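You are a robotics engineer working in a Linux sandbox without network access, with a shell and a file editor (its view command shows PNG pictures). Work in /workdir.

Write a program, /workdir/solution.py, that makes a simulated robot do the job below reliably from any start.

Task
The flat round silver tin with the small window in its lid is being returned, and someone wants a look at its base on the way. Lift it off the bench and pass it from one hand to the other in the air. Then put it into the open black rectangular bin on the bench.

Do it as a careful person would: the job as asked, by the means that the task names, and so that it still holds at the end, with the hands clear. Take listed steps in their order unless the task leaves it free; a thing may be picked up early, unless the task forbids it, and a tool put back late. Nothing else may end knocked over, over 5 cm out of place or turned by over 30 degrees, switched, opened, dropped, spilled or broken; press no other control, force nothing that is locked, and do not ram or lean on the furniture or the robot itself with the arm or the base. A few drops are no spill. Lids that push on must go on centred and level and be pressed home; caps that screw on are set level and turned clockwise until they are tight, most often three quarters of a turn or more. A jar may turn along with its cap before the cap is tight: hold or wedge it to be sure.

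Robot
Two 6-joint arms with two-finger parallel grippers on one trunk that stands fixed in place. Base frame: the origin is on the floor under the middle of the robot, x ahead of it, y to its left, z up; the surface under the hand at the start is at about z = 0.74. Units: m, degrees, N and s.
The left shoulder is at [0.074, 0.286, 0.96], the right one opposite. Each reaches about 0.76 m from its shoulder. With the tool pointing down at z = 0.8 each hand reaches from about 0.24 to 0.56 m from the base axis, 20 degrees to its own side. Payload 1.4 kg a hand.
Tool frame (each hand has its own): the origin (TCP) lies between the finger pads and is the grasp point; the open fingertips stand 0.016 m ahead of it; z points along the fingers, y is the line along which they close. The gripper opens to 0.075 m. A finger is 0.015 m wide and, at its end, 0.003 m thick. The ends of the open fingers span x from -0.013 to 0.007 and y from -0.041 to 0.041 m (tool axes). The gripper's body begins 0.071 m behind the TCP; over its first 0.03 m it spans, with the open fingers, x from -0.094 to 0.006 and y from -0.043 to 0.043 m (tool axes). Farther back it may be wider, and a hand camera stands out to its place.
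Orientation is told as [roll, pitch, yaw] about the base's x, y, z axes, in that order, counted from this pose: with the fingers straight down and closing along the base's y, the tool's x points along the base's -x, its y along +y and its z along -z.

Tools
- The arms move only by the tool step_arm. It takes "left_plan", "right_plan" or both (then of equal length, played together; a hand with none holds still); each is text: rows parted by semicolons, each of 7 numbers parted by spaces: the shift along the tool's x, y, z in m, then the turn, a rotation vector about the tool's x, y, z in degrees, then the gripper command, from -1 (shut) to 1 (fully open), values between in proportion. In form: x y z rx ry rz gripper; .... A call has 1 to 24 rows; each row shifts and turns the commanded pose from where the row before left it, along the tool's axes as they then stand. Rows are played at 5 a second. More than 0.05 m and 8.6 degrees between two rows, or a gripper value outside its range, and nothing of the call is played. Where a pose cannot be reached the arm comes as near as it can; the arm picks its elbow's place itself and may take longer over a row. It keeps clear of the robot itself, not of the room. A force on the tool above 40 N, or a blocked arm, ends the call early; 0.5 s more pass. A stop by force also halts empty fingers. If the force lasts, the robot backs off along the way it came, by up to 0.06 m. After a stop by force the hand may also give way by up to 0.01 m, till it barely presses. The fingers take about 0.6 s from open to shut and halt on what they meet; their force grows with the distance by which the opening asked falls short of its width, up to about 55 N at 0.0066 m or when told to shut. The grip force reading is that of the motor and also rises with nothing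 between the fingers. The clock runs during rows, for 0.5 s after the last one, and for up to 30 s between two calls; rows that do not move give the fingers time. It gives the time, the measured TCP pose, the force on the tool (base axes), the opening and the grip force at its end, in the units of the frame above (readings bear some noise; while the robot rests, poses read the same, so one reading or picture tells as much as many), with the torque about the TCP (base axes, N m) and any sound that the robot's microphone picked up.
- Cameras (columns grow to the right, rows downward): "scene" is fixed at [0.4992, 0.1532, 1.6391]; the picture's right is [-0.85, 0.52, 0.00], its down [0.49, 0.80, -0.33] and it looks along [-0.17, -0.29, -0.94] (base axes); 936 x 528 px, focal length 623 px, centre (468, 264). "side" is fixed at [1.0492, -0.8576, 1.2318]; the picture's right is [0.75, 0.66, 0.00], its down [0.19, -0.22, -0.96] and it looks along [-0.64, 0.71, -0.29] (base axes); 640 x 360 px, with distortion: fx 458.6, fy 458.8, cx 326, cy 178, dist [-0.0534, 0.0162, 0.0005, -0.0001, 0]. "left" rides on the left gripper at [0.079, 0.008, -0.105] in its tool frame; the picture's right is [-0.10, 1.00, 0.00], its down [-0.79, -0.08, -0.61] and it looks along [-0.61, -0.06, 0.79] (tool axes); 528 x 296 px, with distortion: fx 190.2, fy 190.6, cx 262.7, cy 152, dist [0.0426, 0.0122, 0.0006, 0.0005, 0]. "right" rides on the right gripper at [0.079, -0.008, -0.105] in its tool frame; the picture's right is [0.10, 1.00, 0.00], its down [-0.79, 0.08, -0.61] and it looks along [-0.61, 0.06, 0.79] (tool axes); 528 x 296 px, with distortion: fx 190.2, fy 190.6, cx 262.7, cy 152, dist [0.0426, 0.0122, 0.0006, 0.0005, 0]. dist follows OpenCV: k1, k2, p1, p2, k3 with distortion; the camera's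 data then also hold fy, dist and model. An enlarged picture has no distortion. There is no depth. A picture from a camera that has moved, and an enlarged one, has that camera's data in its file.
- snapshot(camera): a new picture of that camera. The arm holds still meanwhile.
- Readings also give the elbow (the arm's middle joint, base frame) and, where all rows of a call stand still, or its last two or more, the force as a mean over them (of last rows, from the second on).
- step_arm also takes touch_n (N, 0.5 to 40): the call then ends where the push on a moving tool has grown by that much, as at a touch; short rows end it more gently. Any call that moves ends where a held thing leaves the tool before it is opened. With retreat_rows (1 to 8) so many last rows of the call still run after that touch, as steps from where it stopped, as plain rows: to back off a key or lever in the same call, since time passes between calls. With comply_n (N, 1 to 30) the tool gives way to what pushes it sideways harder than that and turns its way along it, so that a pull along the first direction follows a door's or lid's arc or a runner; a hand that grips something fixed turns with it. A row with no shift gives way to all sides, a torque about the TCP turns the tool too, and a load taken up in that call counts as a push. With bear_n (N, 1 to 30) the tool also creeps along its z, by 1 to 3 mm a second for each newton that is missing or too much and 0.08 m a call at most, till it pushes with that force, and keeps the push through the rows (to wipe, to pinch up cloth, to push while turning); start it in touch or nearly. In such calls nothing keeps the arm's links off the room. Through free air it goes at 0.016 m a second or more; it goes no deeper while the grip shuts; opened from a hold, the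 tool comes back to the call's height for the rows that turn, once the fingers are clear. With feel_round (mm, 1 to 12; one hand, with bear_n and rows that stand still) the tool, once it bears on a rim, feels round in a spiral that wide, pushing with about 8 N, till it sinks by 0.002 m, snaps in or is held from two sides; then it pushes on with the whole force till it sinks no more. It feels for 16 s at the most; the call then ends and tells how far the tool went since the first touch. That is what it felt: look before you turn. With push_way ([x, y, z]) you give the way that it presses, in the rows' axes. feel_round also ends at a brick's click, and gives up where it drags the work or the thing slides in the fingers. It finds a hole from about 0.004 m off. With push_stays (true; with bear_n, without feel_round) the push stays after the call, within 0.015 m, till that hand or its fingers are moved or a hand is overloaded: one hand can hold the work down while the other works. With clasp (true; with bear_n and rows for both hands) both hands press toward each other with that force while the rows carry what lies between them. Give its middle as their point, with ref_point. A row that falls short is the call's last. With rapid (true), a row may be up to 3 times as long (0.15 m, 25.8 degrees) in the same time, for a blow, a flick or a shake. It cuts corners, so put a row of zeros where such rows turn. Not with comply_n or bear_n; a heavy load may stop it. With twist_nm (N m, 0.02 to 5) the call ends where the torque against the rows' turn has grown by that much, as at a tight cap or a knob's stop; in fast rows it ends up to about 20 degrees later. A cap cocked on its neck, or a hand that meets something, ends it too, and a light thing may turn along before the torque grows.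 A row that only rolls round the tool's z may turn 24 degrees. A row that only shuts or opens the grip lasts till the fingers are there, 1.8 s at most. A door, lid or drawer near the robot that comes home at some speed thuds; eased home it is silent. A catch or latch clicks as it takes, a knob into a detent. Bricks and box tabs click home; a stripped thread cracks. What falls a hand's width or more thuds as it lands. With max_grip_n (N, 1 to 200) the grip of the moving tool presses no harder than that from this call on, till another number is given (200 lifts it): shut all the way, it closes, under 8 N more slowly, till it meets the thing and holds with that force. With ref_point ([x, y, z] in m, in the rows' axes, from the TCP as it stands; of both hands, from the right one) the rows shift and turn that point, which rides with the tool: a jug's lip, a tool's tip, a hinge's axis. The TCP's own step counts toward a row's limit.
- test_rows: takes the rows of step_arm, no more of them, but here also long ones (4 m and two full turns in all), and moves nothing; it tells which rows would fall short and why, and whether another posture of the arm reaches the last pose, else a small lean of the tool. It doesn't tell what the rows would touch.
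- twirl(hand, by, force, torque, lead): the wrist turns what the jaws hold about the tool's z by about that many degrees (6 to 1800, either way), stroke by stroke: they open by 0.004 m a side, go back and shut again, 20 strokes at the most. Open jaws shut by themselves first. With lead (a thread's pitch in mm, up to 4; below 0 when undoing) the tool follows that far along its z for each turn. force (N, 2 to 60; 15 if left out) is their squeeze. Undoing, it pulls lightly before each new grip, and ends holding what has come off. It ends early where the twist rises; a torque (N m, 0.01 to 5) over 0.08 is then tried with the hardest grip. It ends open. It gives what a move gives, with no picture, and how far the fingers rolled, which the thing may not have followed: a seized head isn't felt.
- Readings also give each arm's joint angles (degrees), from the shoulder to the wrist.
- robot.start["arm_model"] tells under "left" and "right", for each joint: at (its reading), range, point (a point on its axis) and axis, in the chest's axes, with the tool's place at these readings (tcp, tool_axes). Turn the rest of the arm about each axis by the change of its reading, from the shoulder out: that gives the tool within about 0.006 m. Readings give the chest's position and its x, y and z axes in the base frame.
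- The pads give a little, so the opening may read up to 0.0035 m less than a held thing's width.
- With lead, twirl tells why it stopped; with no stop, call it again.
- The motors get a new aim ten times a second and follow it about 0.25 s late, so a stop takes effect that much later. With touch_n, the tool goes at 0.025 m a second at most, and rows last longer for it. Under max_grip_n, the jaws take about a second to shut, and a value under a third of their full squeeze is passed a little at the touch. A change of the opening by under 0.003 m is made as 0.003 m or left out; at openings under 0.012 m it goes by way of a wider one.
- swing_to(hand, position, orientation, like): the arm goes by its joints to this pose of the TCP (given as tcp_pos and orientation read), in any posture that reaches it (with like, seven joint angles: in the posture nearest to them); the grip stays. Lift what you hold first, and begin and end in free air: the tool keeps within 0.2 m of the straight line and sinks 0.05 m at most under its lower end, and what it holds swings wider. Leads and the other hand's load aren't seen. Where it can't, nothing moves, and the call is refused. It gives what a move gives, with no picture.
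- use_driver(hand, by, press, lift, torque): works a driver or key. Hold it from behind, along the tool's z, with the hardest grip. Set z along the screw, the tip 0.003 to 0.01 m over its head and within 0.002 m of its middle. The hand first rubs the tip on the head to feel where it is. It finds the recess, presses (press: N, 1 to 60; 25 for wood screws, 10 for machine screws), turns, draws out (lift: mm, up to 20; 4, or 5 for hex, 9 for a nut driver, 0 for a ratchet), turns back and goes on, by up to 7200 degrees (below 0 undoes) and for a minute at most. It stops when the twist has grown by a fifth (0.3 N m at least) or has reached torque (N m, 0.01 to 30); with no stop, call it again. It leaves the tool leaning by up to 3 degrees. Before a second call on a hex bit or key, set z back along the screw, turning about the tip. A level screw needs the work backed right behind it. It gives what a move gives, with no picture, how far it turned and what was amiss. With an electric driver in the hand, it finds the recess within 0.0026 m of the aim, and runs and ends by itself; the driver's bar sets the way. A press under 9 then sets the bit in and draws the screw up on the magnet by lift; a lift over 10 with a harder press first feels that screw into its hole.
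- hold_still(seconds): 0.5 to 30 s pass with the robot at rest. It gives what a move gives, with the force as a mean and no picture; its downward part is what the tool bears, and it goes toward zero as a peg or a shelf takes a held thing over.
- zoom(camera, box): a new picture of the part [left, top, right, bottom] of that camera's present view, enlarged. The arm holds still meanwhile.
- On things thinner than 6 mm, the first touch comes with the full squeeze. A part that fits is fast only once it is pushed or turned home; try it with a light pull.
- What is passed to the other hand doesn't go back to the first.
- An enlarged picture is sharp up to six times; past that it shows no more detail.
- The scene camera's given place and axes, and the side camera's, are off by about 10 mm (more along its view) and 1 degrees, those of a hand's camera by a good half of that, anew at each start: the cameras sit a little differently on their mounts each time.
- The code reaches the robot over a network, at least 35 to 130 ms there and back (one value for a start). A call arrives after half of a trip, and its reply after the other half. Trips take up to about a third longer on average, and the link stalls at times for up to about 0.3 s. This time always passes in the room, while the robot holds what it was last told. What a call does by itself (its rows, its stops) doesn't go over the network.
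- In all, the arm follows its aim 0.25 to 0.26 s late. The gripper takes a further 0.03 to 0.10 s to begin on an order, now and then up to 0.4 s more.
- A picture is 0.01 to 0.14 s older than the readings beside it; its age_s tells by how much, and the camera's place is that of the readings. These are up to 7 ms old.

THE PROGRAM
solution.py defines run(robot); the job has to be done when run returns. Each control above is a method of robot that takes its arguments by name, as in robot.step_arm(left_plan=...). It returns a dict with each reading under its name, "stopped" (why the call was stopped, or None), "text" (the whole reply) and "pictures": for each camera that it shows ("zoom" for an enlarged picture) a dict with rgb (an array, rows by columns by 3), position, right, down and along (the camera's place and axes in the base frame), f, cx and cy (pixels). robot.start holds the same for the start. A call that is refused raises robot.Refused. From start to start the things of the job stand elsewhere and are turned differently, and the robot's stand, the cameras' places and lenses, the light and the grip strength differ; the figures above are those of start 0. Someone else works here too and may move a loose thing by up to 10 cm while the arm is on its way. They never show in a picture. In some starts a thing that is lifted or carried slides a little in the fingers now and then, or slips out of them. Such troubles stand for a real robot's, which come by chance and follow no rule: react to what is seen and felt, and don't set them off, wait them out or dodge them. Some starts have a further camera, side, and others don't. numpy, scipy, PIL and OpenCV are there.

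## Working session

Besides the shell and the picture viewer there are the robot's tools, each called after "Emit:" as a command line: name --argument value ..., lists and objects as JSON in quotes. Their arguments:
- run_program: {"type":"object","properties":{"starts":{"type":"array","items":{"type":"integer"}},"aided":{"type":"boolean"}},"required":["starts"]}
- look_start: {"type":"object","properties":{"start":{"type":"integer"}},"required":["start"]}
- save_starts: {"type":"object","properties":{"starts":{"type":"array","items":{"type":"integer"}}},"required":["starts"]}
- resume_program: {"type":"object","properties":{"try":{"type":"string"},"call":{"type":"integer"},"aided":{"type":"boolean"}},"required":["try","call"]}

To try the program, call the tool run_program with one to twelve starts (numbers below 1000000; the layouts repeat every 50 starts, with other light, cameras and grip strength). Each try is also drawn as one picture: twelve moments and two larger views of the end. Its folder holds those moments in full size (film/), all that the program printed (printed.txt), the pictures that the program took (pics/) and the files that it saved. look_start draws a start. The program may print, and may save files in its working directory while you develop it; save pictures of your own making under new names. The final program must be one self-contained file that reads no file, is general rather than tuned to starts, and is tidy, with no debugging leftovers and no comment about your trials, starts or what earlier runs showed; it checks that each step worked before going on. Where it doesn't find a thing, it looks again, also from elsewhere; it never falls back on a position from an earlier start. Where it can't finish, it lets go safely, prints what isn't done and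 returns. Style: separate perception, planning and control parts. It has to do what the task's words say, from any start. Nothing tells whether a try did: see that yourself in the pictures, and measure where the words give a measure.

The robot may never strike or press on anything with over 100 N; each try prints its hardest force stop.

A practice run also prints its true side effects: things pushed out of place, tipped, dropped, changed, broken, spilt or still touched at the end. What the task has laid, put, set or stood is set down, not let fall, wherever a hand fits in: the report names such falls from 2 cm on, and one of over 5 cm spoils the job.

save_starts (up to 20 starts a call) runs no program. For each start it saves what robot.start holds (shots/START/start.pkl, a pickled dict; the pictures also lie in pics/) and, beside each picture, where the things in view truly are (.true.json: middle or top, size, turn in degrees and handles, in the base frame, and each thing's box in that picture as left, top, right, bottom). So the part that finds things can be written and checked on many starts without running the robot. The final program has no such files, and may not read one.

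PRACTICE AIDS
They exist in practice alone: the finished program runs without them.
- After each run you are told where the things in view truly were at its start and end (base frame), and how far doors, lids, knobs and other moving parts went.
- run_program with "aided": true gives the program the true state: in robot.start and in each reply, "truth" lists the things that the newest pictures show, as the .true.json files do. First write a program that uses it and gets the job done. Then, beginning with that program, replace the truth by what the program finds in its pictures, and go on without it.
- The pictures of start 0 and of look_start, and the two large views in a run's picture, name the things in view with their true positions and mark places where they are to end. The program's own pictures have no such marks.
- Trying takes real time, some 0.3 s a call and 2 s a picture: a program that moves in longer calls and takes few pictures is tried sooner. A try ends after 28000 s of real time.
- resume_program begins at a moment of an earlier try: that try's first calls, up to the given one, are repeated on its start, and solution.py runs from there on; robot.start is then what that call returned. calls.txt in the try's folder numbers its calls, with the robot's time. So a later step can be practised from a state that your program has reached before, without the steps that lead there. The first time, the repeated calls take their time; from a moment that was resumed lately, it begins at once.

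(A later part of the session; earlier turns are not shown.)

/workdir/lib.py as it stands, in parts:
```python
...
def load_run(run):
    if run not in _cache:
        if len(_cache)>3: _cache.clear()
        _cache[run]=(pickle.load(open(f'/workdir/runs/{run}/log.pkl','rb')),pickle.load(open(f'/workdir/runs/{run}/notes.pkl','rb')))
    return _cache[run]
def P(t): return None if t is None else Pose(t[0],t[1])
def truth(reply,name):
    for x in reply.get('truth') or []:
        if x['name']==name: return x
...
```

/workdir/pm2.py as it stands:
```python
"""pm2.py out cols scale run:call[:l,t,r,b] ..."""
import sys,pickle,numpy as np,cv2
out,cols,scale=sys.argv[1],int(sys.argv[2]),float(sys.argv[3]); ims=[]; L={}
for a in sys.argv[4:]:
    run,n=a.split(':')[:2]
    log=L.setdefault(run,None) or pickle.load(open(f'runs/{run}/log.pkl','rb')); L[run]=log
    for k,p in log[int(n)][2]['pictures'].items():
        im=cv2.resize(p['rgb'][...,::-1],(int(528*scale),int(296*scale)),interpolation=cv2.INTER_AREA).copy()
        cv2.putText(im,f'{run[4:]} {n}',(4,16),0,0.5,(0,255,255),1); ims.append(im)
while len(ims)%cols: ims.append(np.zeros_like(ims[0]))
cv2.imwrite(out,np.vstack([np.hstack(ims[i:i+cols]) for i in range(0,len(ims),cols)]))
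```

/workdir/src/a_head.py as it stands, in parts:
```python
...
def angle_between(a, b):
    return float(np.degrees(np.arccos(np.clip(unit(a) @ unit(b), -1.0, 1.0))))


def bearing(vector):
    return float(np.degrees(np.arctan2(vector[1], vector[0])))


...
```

View /workdir/runs/007_start7/film.png

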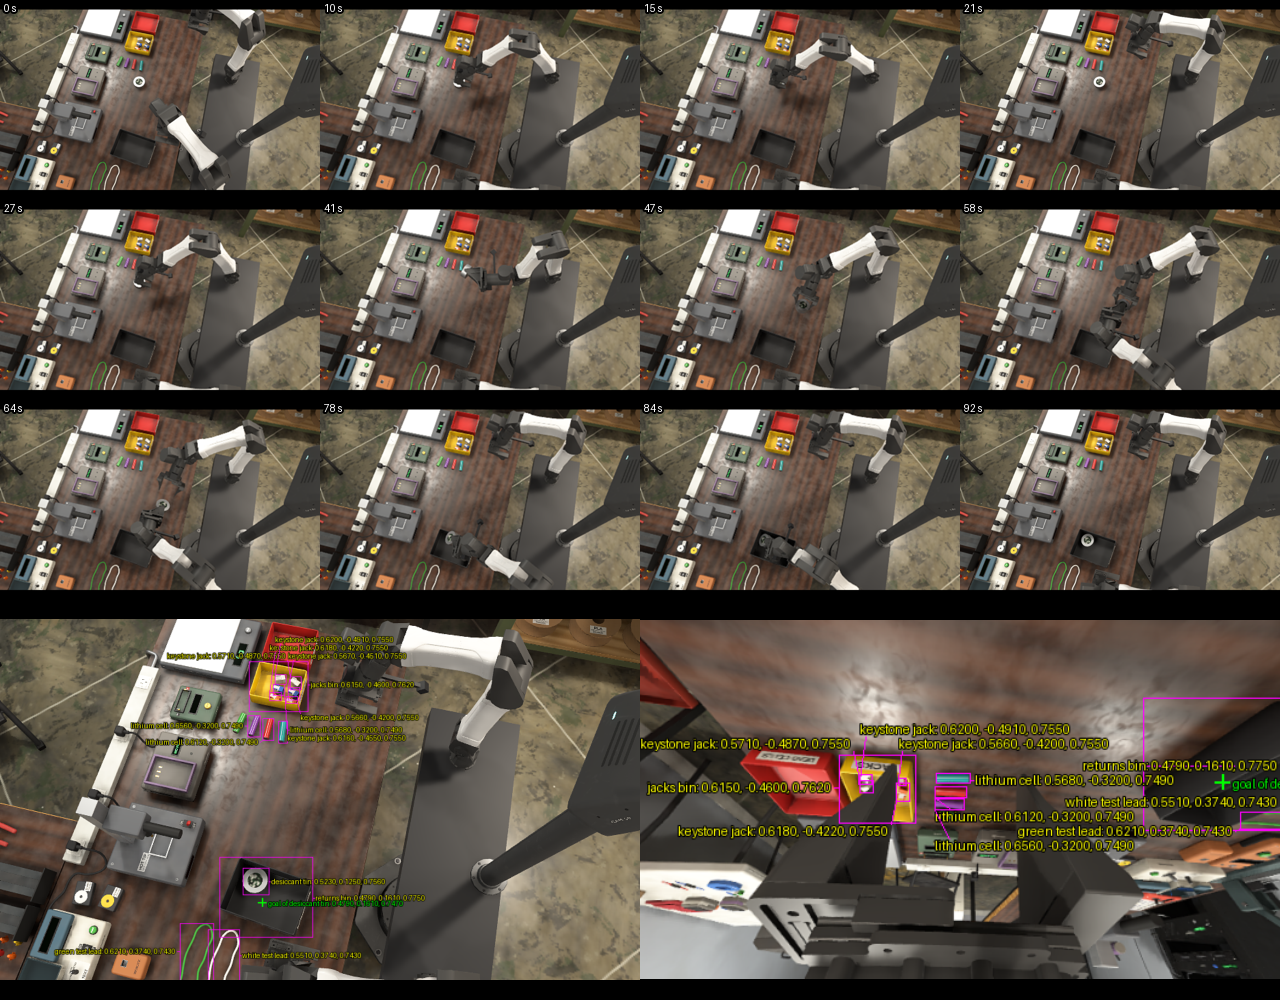

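```bash
cd /workdir && cut -c1-250 runs/007_start39/dev.txt | head -12; echo; cut -c1-250 runs/007_start3/dev.txt | head -42; echo;  cut -c1-250 runs/007_start1/dev.txt | tail -14
cat > nt.py <<'EOF'
from lib import *
run=sys.argv[1]; log,notes=load_run(run)
for k,w,v in notes:
    if str(k) in sys.argv[2:] and w.endswith('?'):
        f=v['fit']; print(k,w,f[0]*1e3,f[1][:,2]*57.3,'yaw %.0f sight %.2f fit %.2f'%(bearing(f[1][:,0]),f[2],f[3]),{a:round(float(b),2) for a,b in v.items() if a!='fit'})
EOF
python3 nt.py 007_start39 5; python3 pm2.py viz/m.png 2 1.3 007_start39:5 007_start39:3 007_start1:53 007_start3:5
```

```text
  1 t  2.4 step r rows 6  at [ 329.7 -329.8  979.3] F [0.4, 1.6, 1.2] w 75.0/75.0 q [ -6  -4 108  62  89  -6] 
  2 t  4.2 step l rows 6  at [331.5 333.  978.6] F [2.8, 0.3, 2.8] w 75.0/75.0 q [ -7  -4 108  62  88  -6] 
  3 snapshot {'camera': 'scene'} tin [0.709, -0.017, 0.752] yaw -93.0 tilt 0 bin [0.586, 0.139, 0.775] yaw 176.0 tilt 0
## survey bin=([600.1 132.9 740. ] z[ 0.   0.  57.3] yaw 175) tin=[719.7 -22.3 752.5] lid_up=True
  4 t  8.4 step r rows 12  at [671.3 -53.3 928.7] F [1.5, 0.7, 1.0] w 75.0/75.0 q [20 55 51 19 80 -7] 
  5 snapshot {'camera': 'right'} tin [0.709, -0.017, 0.752] yaw -93.0 tilt 0 bin [0.586, 0.139, 0.775] yaw 176.0 tilt 0
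## SETBACK why=the tin is not where it was seen
  6 t 11.6 step r rows 12  at [ 336.6 -331.8  976.7] F [5.9, -0.5, 1.8] w 75.0/75.0 q [ -7  -3 108  60  88  -8] 
  7 snapshot {'camera': 'scene'} tin [0.709, -0.017, 0.752] yaw -93.0 tilt 0 bin [0.586, 0.139, 0.775] yaw 176.0 tilt 0
## survey bin=([600.1 132.8 740. ] z[ 0.  -0.  57.3] yaw -5) tin=[719.7 -22.3 752.5] lid_up=True
  8 t 15.5 step r rows 12  at [672.6 -60.8 922.2] F [-13.5, -4.6, -0.8] w 75.0/75.0 q [19 56 51 19 80 -7] 
  9 snapshot {'camera': 'right'} tin [0.709, -0.017, 0.752] yaw -93.0 tilt 0 bin [0.586, 0.139, 0.775] yaw 176.0 tilt 0

  1 t  1.8 step r rows 3  at [ 331.7 -330.1  980.6] F [4.2, 0.5, 1.8] w 75.0/75.0 q [ -6  -4 107  62  89  -6] 
  2 t  4.0 step l rows 8  at [329.5 331.2 978.8] F [3.9, 0.2, 3.0] w 75.0/75.0 q [ -6  -4 108  62  89  -6] 
  3 snapshot {'camera': 'scene'} tin [0.678, -0.264, 0.752] yaw -30.0 tilt 0 bin [0.571, -0.037, 0.775] yaw 13.0 tilt 0
## survey bin=([577.4 -47.3 740. ] z[ 0.   0.  57.3] yaw 13) tin=[ 682.9 -270.   752.5] lid_up=True
  4 t  7.4 step r rows 9  at [ 626.9 -272.7  884.6] F [-12.2, -1.2, -0.8] w 75.0/75.0 q [ 3 48 62 35 90  0] 
  5 snapshot {'camera': 'right'} tin [0.678, -0.264, 0.752] yaw -30.0 tilt 0 bin [0.571, -0.037, 0.775] yaw 13.0 tilt 0
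## size up hand=([ 626.8 -272.4  884.8] z[ 35.7   2.3 -44.8] yaw -177) skew [-0.1 -3.8  0. ] tin=([ 679.3 -263.8  744.7] z[-0.  -0.  57.3] yaw 0) bin=([573.8 -41.2 732.2] z[ 0.   0.  57.3] yaw 13) clutter=73 pick=Pick(heading=np.float64(3.34488870657
  6 t  9.3 step r rows 4  at [ 644.3 -265.4  779.2] F [-3.9, -1.0, 0.3] w 75.0/75.0 q [ 3 61 63 23 90  0] 
  7 t 10.2 step r rows 1  at [ 644.5 -265.4  779.4] F [-4.6, -0.9, -0.4] w 75.0/75.0 q [ 3 61 63 22 90  0] 
  8 t 10.9 step r rows 1  at [ 644.6 -265.6  779.7] F [4.9, -0.9, -1.5] w 75.0/75.0 q [ 4 61 63 22 90  0] 
  9 snapshot {'camera': 'right'} tin [0.678, -0.264, 0.752] yaw -30.0 tilt 0 bin [0.571, -0.037, 0.775] yaw 13.0 tilt 0
## line up hand=([ 644.4 -265.9  779.8] z[ 35.    2.1 -45.3] yaw -177) skew [-0.3 -3.7  0.2] tin=[ 680.7 -264.7  744.9]
 10 t 12.2 hold r rows 1 {'seconds': 0.5} at [ 644.5 -265.6  779.3] F [0.4, -1.1, -0.4] w 75.0/75.0 q [ 4 61 63 22 90  0] 
 11 t 12.9 step r rows 1  at [ 643.6 -266.3  779.6] F [3.5, -0.7, -1.3] w 75.0/75.0 q [ 3 61 63 23 90  0] 
 12 snapshot {'camera': 'right'} tin [0.678, -0.264, 0.752] yaw -30.0 tilt 0 bin [0.571, -0.037, 0.775] yaw 13.0 tilt 0
## line up hand=([ 643.5 -266.7  779.5] z[ 34.8   2.  -45.5] yaw -176) skew [-0.2 -3.7  0.2] tin=[ 680.7 -265.1  744.9]
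 13 t 14.7 step r rows 5  at [ 679.9 -265.3  769.1] F [-5.1, 0.0, 2.4] w 75.0/75.0 q [ 3 73 41 31 90  0] 
## SETBACK why=the right hand can't get to where it is needed
 14 t 16.1 step r rows 4  at [ 670.3 -265.2  840.8] F [3.1, 0.5, -2.8] w 75.0/75.0 q [ 3 77 16 56 90  0] {'right hand out of reach, approached as far as the arm can': 'row 4 (row 4: the arm is stretched; short by 0.02 m and 0.0 degrees)'}
 15 t 18.7 step r rows 10  at [ 336.6 -330.6  981.7] F [2.3, -0.2, -0.4] w 75.0/75.0 q [ -6  -3 106  62  89  -6] 
 16 snapshot {'camera': 'scene'} tin [0.678, -0.264, 0.752] yaw -30.0 tilt 0 bin [0.571, -0.037, 0.775] yaw 13.0 tilt 0
## survey bin=([577.7 -47.1 740. ] z[ 0.   0.  57.3] yaw 13) tin=[ 682.9 -270.   752.5] lid_up=True
 17 t 22.1 step r rows 9  at [ 619.7 -274.5  881.2] F [-4.5, -0.8, 1.8] w 75.0/75.0 q [ 3 48 62 37 90  0] 
 18 snapshot {'camera': 'right'} tin [0.678, -0.264, 0.752] yaw -30.0 tilt 0 bin [0.571, -0.037, 0.775] yaw 13.0 tilt 0
## size up hand=([ 619.9 -274.6  881.5] z[ 34.3   1.9 -45.9] yaw -177) skew [-0. -4.  0.] tin=([ 678.9 -263.8  746.1] z[-0.   0.  57.3] yaw -0) bin=([573.7 -41.  733.6] z[ 0.   0.  57.3] yaw 13) clutter=115 pick=Pick(heading=np.float64(3.347208015975
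 19 t 23.8 step r rows 4  at [ 644.5 -264.8  783.3] F [-0.8, -0.9, 0.1] w 75.0/75.0 q [ 3 61 61 25 90  0] 
 20 snapshot {'camera': 'right'} tin [0.678, -0.264, 0.752] yaw -30.0 tilt 0 bin [0.571, -0.037, 0.775] yaw 13.0 tilt 0
## line up hand=([ 644.3 -264.8  783.3] z[ 34.3   2.4 -45.8] yaw -177) skew [-0.2 -3.8  0.2] tin=[ 680.4 -264.4  745.1]
 21 t 25.0 hold r rows 1 {'seconds': 0.5} at [ 644.6 -264.4  783.3] F [-4.9, -0.8, 1.0] w 75.0/75.0 q [ 3 61 61 25 90  0] 
 22 snapshot {'camera': 'right'} tin [0.678, -0.264, 0.752] yaw -30.0 tilt 0 bin [0.571, -0.037, 0.775] yaw 13.0 tilt 0
## line up hand=([ 644.4 -264.6  783.4] z[ 34.4   2.5 -45.8] yaw -177) skew [-0.3 -3.8  0.2] tin=[ 680.5 -264.3  745. ]
 23 t 26.8 step r rows 5  at [ 680.7 -262.6  761.9] F [0.0, 0.1, 1.3] w 75.0/75.0 q [ 4 73 42 30 91  0] 
 24 t 27.6 step r rows 1  at [ 675.8 -264.5  750.4] F [-14.5, -0.5, 2.9] w 75.0/75.0 q [ 3 75 42 30 90  0] 
 25 t 28.4 step r rows 1  at [ 675.7 -264.3  750.8] F [-4.2, 0.2, 1.1] w 75.0/75.0 q [ 3 75 42 30 90  0] 
 26 t 29.6 step r rows 1 {'max_grip_n': 35} at [ 675.5 -264.2  750.6] F [2.3, 0.5, 0.3] w 75.0/64.3 q [ 4 74 42 30 90  0] 
 27 t 30.7 hold r rows 1 {'seconds': 0.5} at [ 675.5 -264.2  750.6] F [3.2, 0.2, 1.1] w 75.0/64.3 q [ 4 74 42 30 90  0] 
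 28 t 32.5 step r rows 6  at [ 664.7 -263.7  838.2] F [9.2, -0.1, -2.2] w 75.0/64.3 q [ 4 75 20 55 90  0] {'right hand out of reach, approached as far as the arm can': 'row 6 (row 6: the arm is stretched; short by 0.024 m and 0.0 degrees)'}
 29 snapshot {'camera': 'right'} tin [0.687, -0.261, 0.869] yaw -30.0 tilt 2 bin [0.571, -0.037, 0.775] yaw 13.0 tilt 0
## held fit=([ 670.2 -264.   829.8] z[ 4.   0.4 57.2] yaw 4) sight 0.73 fit 0.88 held=([-2.4 -0.   8.7] z[-34.8  -0.1 -45.5] yaw 180) was=([-0.3 -0.   7.5] z[-34.7  -0.1 -45.6] yaw 180)
 30 t 33.4 step r rows 2  at [ 666.6 -264.1  869.6] F [3.5, 0.5, -0.9] w 75.0/64.3 q [ 4 73 18 58 90  0] {'right hand out of reach, approached as far as the arm can': 'row 1 (row 1: the arm is stretched; short by 0.01 m and 0.0 degrees)'}
 31 t 37.4 step r rows 17  at [ 489.8 -184.6  964.3] F [0.1, -1.4, 0.9] w 75.0/64.3 q [  22   15  151  -66   94 -102] 
 32 t 40.0 hold r rows 1 {'seconds': 2.0} at [ 488.7 -184.9  963.5] F [-1.3, -1.6, -2.0] w 75.0/64.3 q [  22   15  151  -67   94 -102] 

 49 t 61.1 step l rows 1  at [416.9 116.1 818.1] F [-0.6, 0.6, 1.0] w 24.5/74.5 q [15 45 84 50 62 12] 
 50 t 62.9 step l rows 6  at [416.3 106.4 790. ] F [0.8, 1.6, 3.2] w 24.5/74.5 q [16 48 86 44 62 14] 
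## down gap=[ 0.3 -1.1  0.2]
 51 t 63.8 step l rows 1  at [416.2 105.7 788.1] F [-1.0, 0.9, -0.3] w 54.7/74.5 q [16 49 86 44 62 14] 
 52 t 65.8 step l rows 7  at [410.3 120.1 825.9] F [-0.4, -0.1, -1.7] w 54.4/74.5 q [15 45 84 53 62 12] 
 53 t 67.5 step l rows 6  at [419.6 152.  951.3] F [-2.0, -0.2, -3.7] w 54.4/74.5 q [10 38 66 79 62  7] 
 54 snapshot {'camera': 'left'} tin [0.415, 0.094, 0.756] yaw 129.0 tilt 0 bin [0.435, 0.135, 0.775] yaw 115.0 tilt 0
## spot bin hand=([419.3 152.  951.7] z[ -1.2 -26.7 -50.7] yaw 176) skew [ 0.3 -5.8  3.2] seen=([435.3 132.4 742.4] z[ 1.3  2.1 57.2] yaw 111) bin=([440.  140.  742.3] z[-0.  -0.  57.3] yaw 111)
 55 snapshot {'camera': 'left'} tin [0.415, 0.094, 0.756] yaw 129.0 tilt 0 bin [0.435, 0.135, 0.775] yaw 115.0 tilt 0
## check tin=None
## SETBACK why=the tin is not yet seen in the bin
 56 t 69.9 step l rows 6  at [332.2 329.  983.9] F [2.6, -0.5, 0.3] w 74.5/74.5 q [ -7   0 102  67  88  -3] 
 57 snapshot {'camera': 'scene'} tin [0.415, 0.094, 0.756] yaw 129.0 tilt 0 bin [0.435, 0.135, 0.775] yaw 115.0 tilt 0
## survey bin=([462.3 137.2 740. ] z[ 0.   0.  57.3] yaw 113) tin=[441.2  96.3 752.5] lid_up=TrueTraceback (most recent call last):
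  File "/workdir/nt.py", line 1, in <module>
    from lib import *
  File "/workdir/lib.py", line 2, in <module>
    exec(''.join(open(f).read() for f in sorted(glob.glob('/workdir/src/[a-d]_*.py'))))
    ~~~~^^^^^^^^^^^^^^^^^^^^^^^^^^^^^^^^^^^^^^^^^^^^^^^^^^^^^^^^^^^^^^^^^^^^^^^^^^^^^^^
  File "<string>", line 7, in <module>
    from ._kdtree import *
    from ._ckdtree import cKDTree, cKDTreeNode  # type: ignore[import-not-found]
    ^^^^^^^^^^^^^^^^^^^^^^^^^^^^^^^^^^^^^^^^^^
  File "scipy/spatial/_ckdtree.pyx", line 11, in init scipy.spatial._ckdtree
    from ._base import *
    from ._sputils import (asmatrix, check_reshape_kwargs, check_shape,
                           get_sum_dtype, isdense, isscalarlike, _todata,
                           matrix, validateaxis, getdtype, is_pydata_spmatrix)
    from scipy._lib._util import np_long, np_ulong
    from scipy._lib._array_api import (Array, array_namespace, is_lazy_array,
                                       is_numpy, is_marray, xp_result_device,
                                       xp_size, xp_result_type)
    from scipy._lib.array_api_compat import (
    ...<11 lines>...
    )
    from numpy import *  # noqa: F403  # pyright: ignore[reportWildcardImportFromLibrary]
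    ^^^^^^^^^^^^^^^^^^^
  File "<frozen importlib._bootstrap>", line 1418, in _handle_fromlist
  File "<frozen importlib._bootstrap>", line 1420, in _handle_fromlist
    import numpy.testing as testing
    from ._private import extbuild
    import pathlib
    from ._local import *
    import ntpath
  File "<frozen importlib._bootstrap>", line 1360, in _find_and_load
  File "<frozen importlib._bootstrap>", line 1331, in _find_and_load_unlocked
  File "<frozen importlib._bootstrap>", line 935, in _load_unlocked
  File "<frozen importlib._bootstrap>", line 1176, in exec_module
  File "<frozen ntpath>", line 172, in <module>
  File "/workdir/nt.py", line 2, in <module>
    run=sys.argv[1]; log,notes=load_run(run)
                               ^^^^^^^^
NameError: name 'load_run' is not defined
```

View /workdir/viz/m.png

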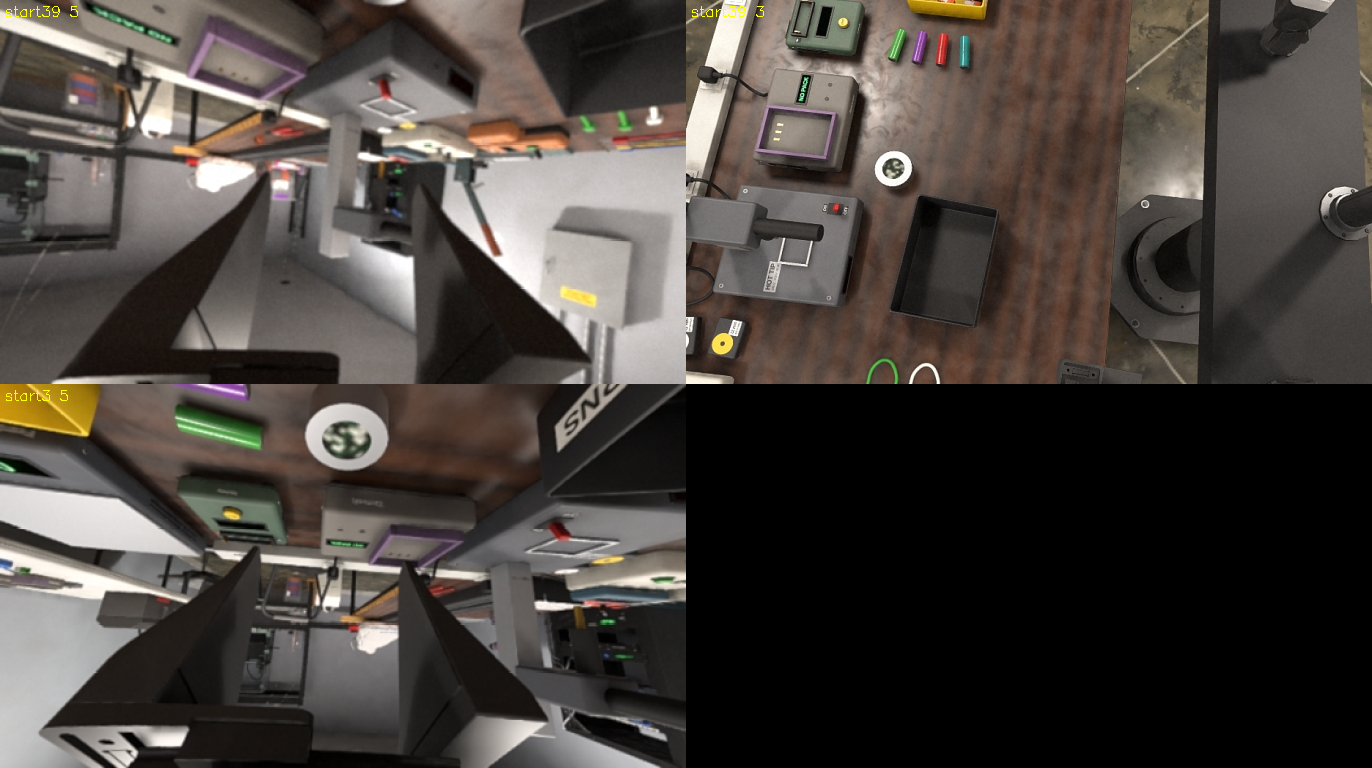

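```bash
cd /workdir && mv nt.py cand.py && cat > st.py <<'EOF'
from lib import *
import os
np.set_printoptions(precision=0)
for run in sorted(os.listdir('runs')):
    if not run.startswith(tuple(sys.argv[1:])): continue
    log,notes=load_run(run); line=run+' '
    for k,w,v in notes:
        t=truth(log[k][2],'desiccant tin')
        if w=='held' and t: line+='%d%s%s '%(k,log[k][1]['camera'][0],(v['fit'][0]-t['centre'])*1e3)
    print(line)
    line='      pass: '
    exp=None
    for k,w,v in notes:
        if w=='passing': exp=P(v['tin'])
        if w=='raised': line+='%s s%.2f tilt %.0f | '%((v['seen'][0]-exp.at)*1e3,v['score'],angle_between(v['seen'][1][:,2],exp.axes[:,2])) if v['seen'] else 'None | '
    print(line)
EOF
python3 st.py 007; python3 cand.py 007_start1 54 55; python3 pm2.py viz/m.png 2 1.3 007_start3:29 007_start1:55; python3 -c "
from lib import *
log,_=load_run('007_start3')
for n in (28,29,30): print(log[n][2]['text'][:900],'\n')"
```

```text
007_start0 17r[ 1. -0.  4.] 22r[4. 2. 4.] 34l[-1.  1.  0.] 40l[1. 2. 2.] 44l[-1.  1.  2.] 47l[-0.  0.  2.] 
      pass: [-1. -7. -5.] s1.12 tilt 1 | [-4. -1. -4.] s1.03 tilt 2 | 
007_start1 17r[ 1. -1.  0.] 22r[ 1.  1. -0.] 34l[ 22.   1. -24.] 40l[ 2.  4. -2.] 43l[2. 4. 0.] 45l[4. 4. 1.] 
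      pass: [ -3.  15. -27.] s0.97 tilt 5 | [ 21.  -0. -25.] s0.97 tilt 3 | 
007_start13 20r[-4. 10. 15.] 26r[-6.  4. 16.] 39l[-7.  0.  9.] 45l[-5. -7. 13.] 49l[-3. -4. 11.] 51l[-4. -4. 11.] 
      pass: [ 13. -16.  -5.] s1.12 tilt 4 | [-0. -3. -5.] s0.94 tilt 5 | 
007_start3 29r[-17.  -3. -39.] 35r[ 6. -3. -8.] 48l[-1.  2.  3.] 54l[1. 1. 4.] 58l[-2. -0.  5.] 60l[-1. -1.  6.] 
      pass: [-6. -1. 11.] s1.19 tilt 4 | [-9.  7. 12.] s1.09 tilt 4 | 
007_start39 
      pass: 
007_start7 33r[  2.  -2. -10.] 38r[  4.  -6. -10.] 51l[-6. -7. 11.] 57l[-7. -8. 20.] 62l[-6. -6. 19.] 64l[-6. -5. 18.] 
      pass: [ 1. -2. 19.] s1.10 tilt 7 | [-11.  -1.  21.] s1.04 tilt 7 | 
54 bin? [436.3 131.9 741.7] [ 0.6  2.4 57.2] yaw 112 sight 0.75 fit 0.57 {'likeness': 0.73}
54 bin? [436.7 131.5 741.4] [ 0.2  2.5 57.2] yaw 112 sight 0.75 fit 0.55 {'likeness': 0.72}
54 bin? [436.8 131.5 741.3] [ 0.2  2.5 57.2] yaw 112 sight 0.75 fit 0.55 {'likeness': 0.72}
54 bin? [435.3 132.4 742.4] [ 1.3  2.1 57.2] yaw 111 sight 0.74 fit 0.65 {'likeness': 0.73}
54 bin? [438.6 129.8 739. ] [-0.7 -0.3 57.3] yaw 112 sight 0.77 fit 0.50 {'likeness': 0.67}
55 tin? [439.  173.5 758.1] [-0.1 -0.2 57.3] yaw -0 sight 1.00 fit 0.24 {'likeness': 0.15, 'window': 1.0}
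55 tin? [465.3 184.3 758.4] [-0.1 -0.3 57.3] yaw -0 sight 1.00 fit 0.28 {'likeness': 0.14, 'window': 1.0}
55 tin? [417.4 102.5 758.7] [-0.4 -1.2 57.3] yaw -0 sight 1.00 fit 0.97 {'likeness': 0.08, 'window': 1.0}
55 tin? [439.7 172.8 751.5] [ 0.2 -0.5 57.3] yaw 0 sight 1.00 fit 0.42 {'likeness': 0.54, 'window': 0.0}
55 tin? [464.9 183.9 758. ] [-0.  -0.8 57.3] yaw -0 sight 1.00 fit 0.44 {'likeness': 0.41, 'window': 0.0}
55 tin? [417.2 102.7 759.1] [-0.5 -1.4 57.3] yaw -0 sight 1.00 fit 1.00 {'likeness': 0.09, 'window': 0.0}
t: 32.5
left_tcp_pos: [0.3288, 0.3316, 0.9784]
left_orientation: [0.2, -14.4, 0.4]
left_wrist_force: [1.6, -0.6, 0.8]
left_wrist_torque: [0.04, 0.07, 0.04]
left_grip_width: 0.075
left_finger_force: 0.1
left_joint angles: [-6.5, -4.1, 0.0, 108.1, 61.6, 88.7, -6.0]
left_elbow: [0.0609, 0.2998, 1.223]
right_tcp_pos: [0.6647, -0.2637, 0.8382]
right_orientation: [-0.6, -30.0, 3.9]
right_wrist_force: [9.2, -0.1, -2.2]
right_wrist_torque: [-0.01, 0.15, 0.01]
right_grip_width: 0.0643
right_finger_force: 33.1
right_joint angles: [3.6, 74.6, 0.0, 20.4, 55.0, 90.5, -0.3]
right_elbow: [0.3341, -0.283, 1.03]
right hand out of reach, approached as far as the arm can: row 6 (row 6: the arm is stretched; short by 0.024 m and 0.0 degrees)
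right joints allow a turn about the tool's z of: [120.0, -120.0]
chest position: [0.0, 0.0, 0.9601]
chest axes: [[1.0, 0.0, 0.0], [0.0, 1.0, 0.0], [0.0, 0.0, 1.0]] 

taken 

t: 33.4
left_tcp_pos: [0.3287, 0.3316, 0.9784]
left_orientation: [0.2, -14.4, 0.4]
left_wrist_force: [3.1, 0.3, 1.2]
left_wrist_torque: [0.02, 0.06, 0.03]
left_grip_width: 0.075
left_finger_force: 0.0
left_joint angles: [-6.5, -4.1, 0.0, 108.1, 61.6, 88.7, -6.0]
left_elbow: [0.0609, 0.2998, 1.223]
right_tcp_pos: [0.6666, -0.2641, 0.8696]
right_orientation: [-0.6, -32.0, 3.9]
right_wrist_force: [3.5, 0.5, -0.9]
right_wrist_torque: [0.01, 0.1, 0.02]
right_grip_width: 0.0643
right_finger_force: 33.1
right_joint angles: [3.5, 72.7, 0.0, 17.7, 57.6, 90.5, -0.3]
right_elbow: [0.3319, -0.283, 1.0381]
right hand out of reach, approached as far as the arm can: row 1 (row 1: the arm is stretched; short by 0.01 m and 0.0 degrees)
right joints allow a turn about the tool's z of: [20.0, -20.0]
chest position: [0.0, 0.0, 0.9601]
chest axes: [[1.0, 0.0, 0.0], [0.0, 1.0, 0.0], [0.0, 0.0, 1.0]] 
```

View /workdir/viz/m.png

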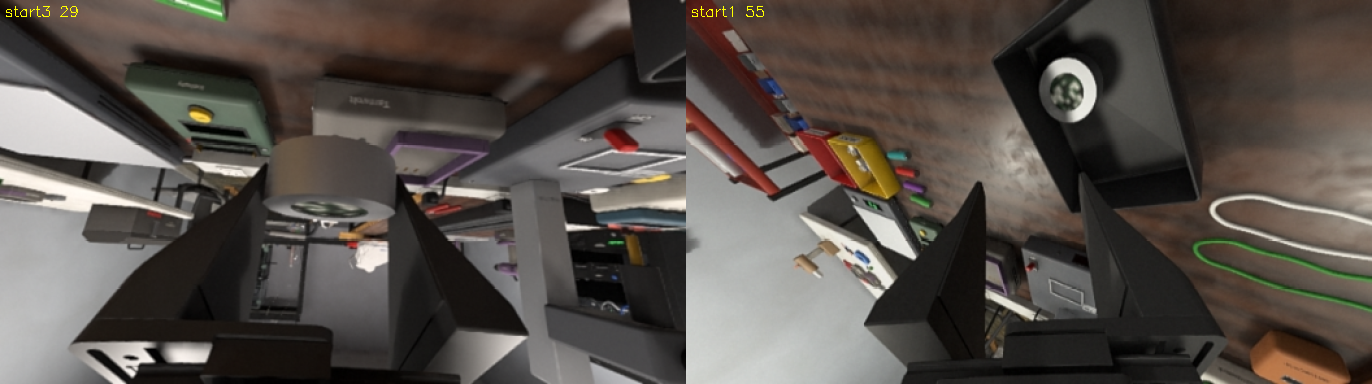

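```bash
cd /workdir && cut -c1-230 runs/007_start1/dev.txt | sed -n 26,62p; python3 pm2.py viz/m.png 3 1 007_start1:25 007_start1:30 007_start1:34 007_start7:41 007_start7:46 007_start7:51
```

```text
 21 t 28.6 step r rows 13  at [378.  -57.8 937. ] F [-3.4, -0.6, -4.1] w 74.9/64.4 q [ 24   5 121  14  48 -40] 
 22 snapshot {'camera': 'right'} tin [0.378, -0.054, 0.929] yaw 134.0 tilt 20 bin [0.435, 0.135, 0.775] yaw 115.0 tilt 0
## held fit=([379.  -53.3 928.8] z[ -4.5 -18.2  54.1] yaw 80) sight 0.74 fit 0.91 held=([4.3 0.  8.7] z[-33.6   0.1 -46.4] yaw 180) was=([4.4 0.  8.3] z[-33.6   0.1 -46.4] yaw 180)
 23 t 29.8 hold r rows 1 {'seconds': 0.5} at [377.5 -57.1 937.5] F [-0.7, 0.3, -2.8] w 74.9/64.4 q [ 24   5 121  14  48 -40] 
## passing tin=([378.5 -52.5 929. ] z[ -4.6 -18.2  54.1] yaw 80)
 24 t 32.1 step l rows 9  at [ 348.9   32.9 1072.9] F [-7.8, 1.9, -3.8] w 74.9/64.4 q [25  8 89 52 53 37] 
 25 snapshot {'camera': 'left'} tin [0.378, -0.054, 0.93] yaw 134.0 tilt 20 bin [0.435, 0.135, 0.775] yaw 115.0 tilt 0
## raised seen=([375.  -37.1 902.5] z[ -1.6 -21.8  52.9] yaw 80) expected=([378.5 -52.5 929. ] z[ -4.6 -18.2  54.1] yaw 80) score=0.9677
 26 t 34.1 step l rows 4  at [368.3  31.6 949.5] F [1.2, -0.7, 2.2] w 74.9/64.4 q [ 18  17 125 -11  31  48] 
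 27 t 34.9 step l rows 1  at [365.2  35.  946. ] F [2.9, -0.8, 0.2] w 74.9/64.4 q [ 18  17 126 -10  31  47] 
 28 t 36.4 step l rows 5  at [366.5 -13.8 923.5] F [-2.4, 2.7, 2.0] w 74.9/64.4 q [ 25  24 124 -22  36  56] 
 29 t 37.2 step l rows 1  at [372.1 -18.2 926.5] F [-2.2, 1.2, -0.6] w 74.9/64.4 q [ 25  24 123 -23  37  56] 
 30 snapshot {'camera': 'left'} tin [0.378, -0.054, 0.93] yaw 134.0 tilt 20 bin [0.435, 0.135, 0.775] yaw 115.0 tilt 0
## raised seen=([399.6 -52.8 904.5] z[ -3.2 -21.   53.2] yaw 80) expected=([376.8 -44.8 915.8] z[ -3.1 -20.   53.6] yaw 80) score=0.9747
 31 t 38.8 step l rows 4  at [395.4 -37.7 911.7] F [-4.4, 1.8, -0.1] w 74.9/64.4 q [ 26  31 115 -20  38  56] 
 32 t 41.4 step l rows 1 {'max_grip_n': 35} at [396.3 -39.1 911.4] F [-2.1, 0.9, 0.7] w 24.5/64.4 q [ 27  31 114 -20  38  56] 
 33 t 42.4 hold r rows 1 {'seconds': 0.5} at [377.8 -57.1 938.1] F [-1.1, -0.4, -2.8] w 24.5/64.4 q [ 24   5 121  14  48 -40] 
 34 snapshot {'camera': 'left'} tin [0.378, -0.054, 0.93] yaw 134.0 tilt 19 bin [0.435, 0.135, 0.775] yaw 115.0 tilt 0
## held fit=([400.1 -53.  906.5] z[ -3.1 -20.9  53.3] yaw 80) sight 0.57 fit 0.52 held=([-2.4  0.  15.6] z[  0.  -57.3   0. ] yaw 180) was=([-2.3  0.  17.1] z[  0.  -57.3   0. ] yaw 180)
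 35 t 43.5 step r rows 1  at [377.7 -56.8 938.3] F [0.6, -0.1, -2.1] w 24.5/74.5 q [ 24   5 121  14  48 -40] 
 36 t 44.8 step r rows 4  at [ 369.5 -121.8  960.6] F [4.9, 1.8, -0.4] w 24.5/74.5 q [ 13  -2 122  28  41 -53] 
 37 t 47.8 step r rows 12  at [ 329.8 -328.4  977.4] F [1.3, -0.7, -1.5] w 24.5/74.5 q [ -6  -4 108  61  88  -7] 
 38 t 48.8 hold r rows 1 {'seconds': 0.5} at [ 329.9 -328.3  977.4] F [0.7, -0.5, -1.1] w 24.5/74.5 q [ -6  -4 108  61  88  -7] 
## placing room=0.0109 tool=([412.  116.1 793.6] z[ -1.  -28.6 -49.6] yaw 178) held=([-2.3  0.  17.1] z[  0.  -57.3   0. ] yaw 180)
 39 t 52.3 step l rows 7  at [412.3 157.6 947. ] F [3.7, -0.9, -2.3] w 24.5/74.5 q [ 9 30 79 68 60  8] 
 40 snapshot {'camera': 'left'} tin [0.412, 0.146, 0.935] yaw 148.0 tilt 60 bin [0.435, 0.135, 0.775] yaw 115.0 tilt 0
## held fit=([414.3 150.1 933.5] z[ -0.7 -49.8  28.3] yaw 58) sight 0.56 fit 1.00 held=([-2.8 -0.  15.6] z[  0.  -57.3  -0. ] yaw 180) was=([-2.3  0.  17.1] z[  0.  -57.3   0. ] yaw 180)
## spot bin hand=([412.  157.9 947.1] z[  1.9 -29.9 -48.8] yaw 178) skew [ 1.8 -4.   2.3] seen=([413.6 142.7 739.6] z[ 4.5 -1.9 57.1] yaw 112) bin=([429.9 135.8 741. ] z[-0.   0.  57.3] yaw 112)
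## placing room=0.0108 tool=([407.4 108.5 793.3] z[ -2.  -28.6 -49.6] yaw 176) held=([-2.8 -0.  15.6] z[  0.  -57.3  -0. ] yaw 180)
 41 t 54.8 step l rows 2  at [412.4 142.9 920.8] F [-0.5, 0.6, 2.1] w 24.5/74.5 q [11 34 79 66 61  8] 
 42 t 55.7 step l rows 1  at [409.2 140.6 907.2] F [-7.7, 2.0, -1.6] w 24.5/74.5 q [12 35 80 65 62  9] 
 43 snapshot {'camera': 'left'} tin [0.408, 0.129, 0.893] yaw 146.0 tilt 61 bin [0.435, 0.135, 0.775] yaw 115.0 tilt 0
## held fit=([410.4 132.7 893.4] z[ -3.4 -49.6  28.5] yaw 57) sight 0.56 fit 1.00 held=([-2.5  0.  15.4] z[  0.  -57.3  -0. ] yaw 180) was=([-2.8 -0.  15.6] z[  0.  -57.3  -0. ] yaw 180)
## spot bin hand=([408.5 140.5 906.8] z[ -0.6 -27.7 -50.1] yaw 176) skew [ 0.9 -5.5  3.1] seen=([433.6 134.8 738.7] z[ 1.8  0.8 57.3] yaw 112) bin=([438.7 137.1 739.5] z[-0.  -0.  57.3] yaw 112)
 44 t 57.0 step l rows 2  at [415.3 135.2 877.5] F [-8.0, 3.1, -0.6] w 24.5/74.5 q [12 41 79 63 61  9] 
 45 snapshot {'camera': 'left'} tin [0.413, 0.124, 0.863] yaw 145.0 tilt 61 bin [0.435, 0.135, 0.775] yaw 115.0 tilt 0
## held fit=([417.2 127.6 863.8] z[ -3.3 -49.9  27.9] yaw 56) sight 0.57 fit 0.97 held=([-2.5  0.  15.6] z[  0.  -57.3  -0. ] yaw -180) was=([-2.5  0.  15.4] z[  0.  -57.3  -0. ] yaw 180)
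```

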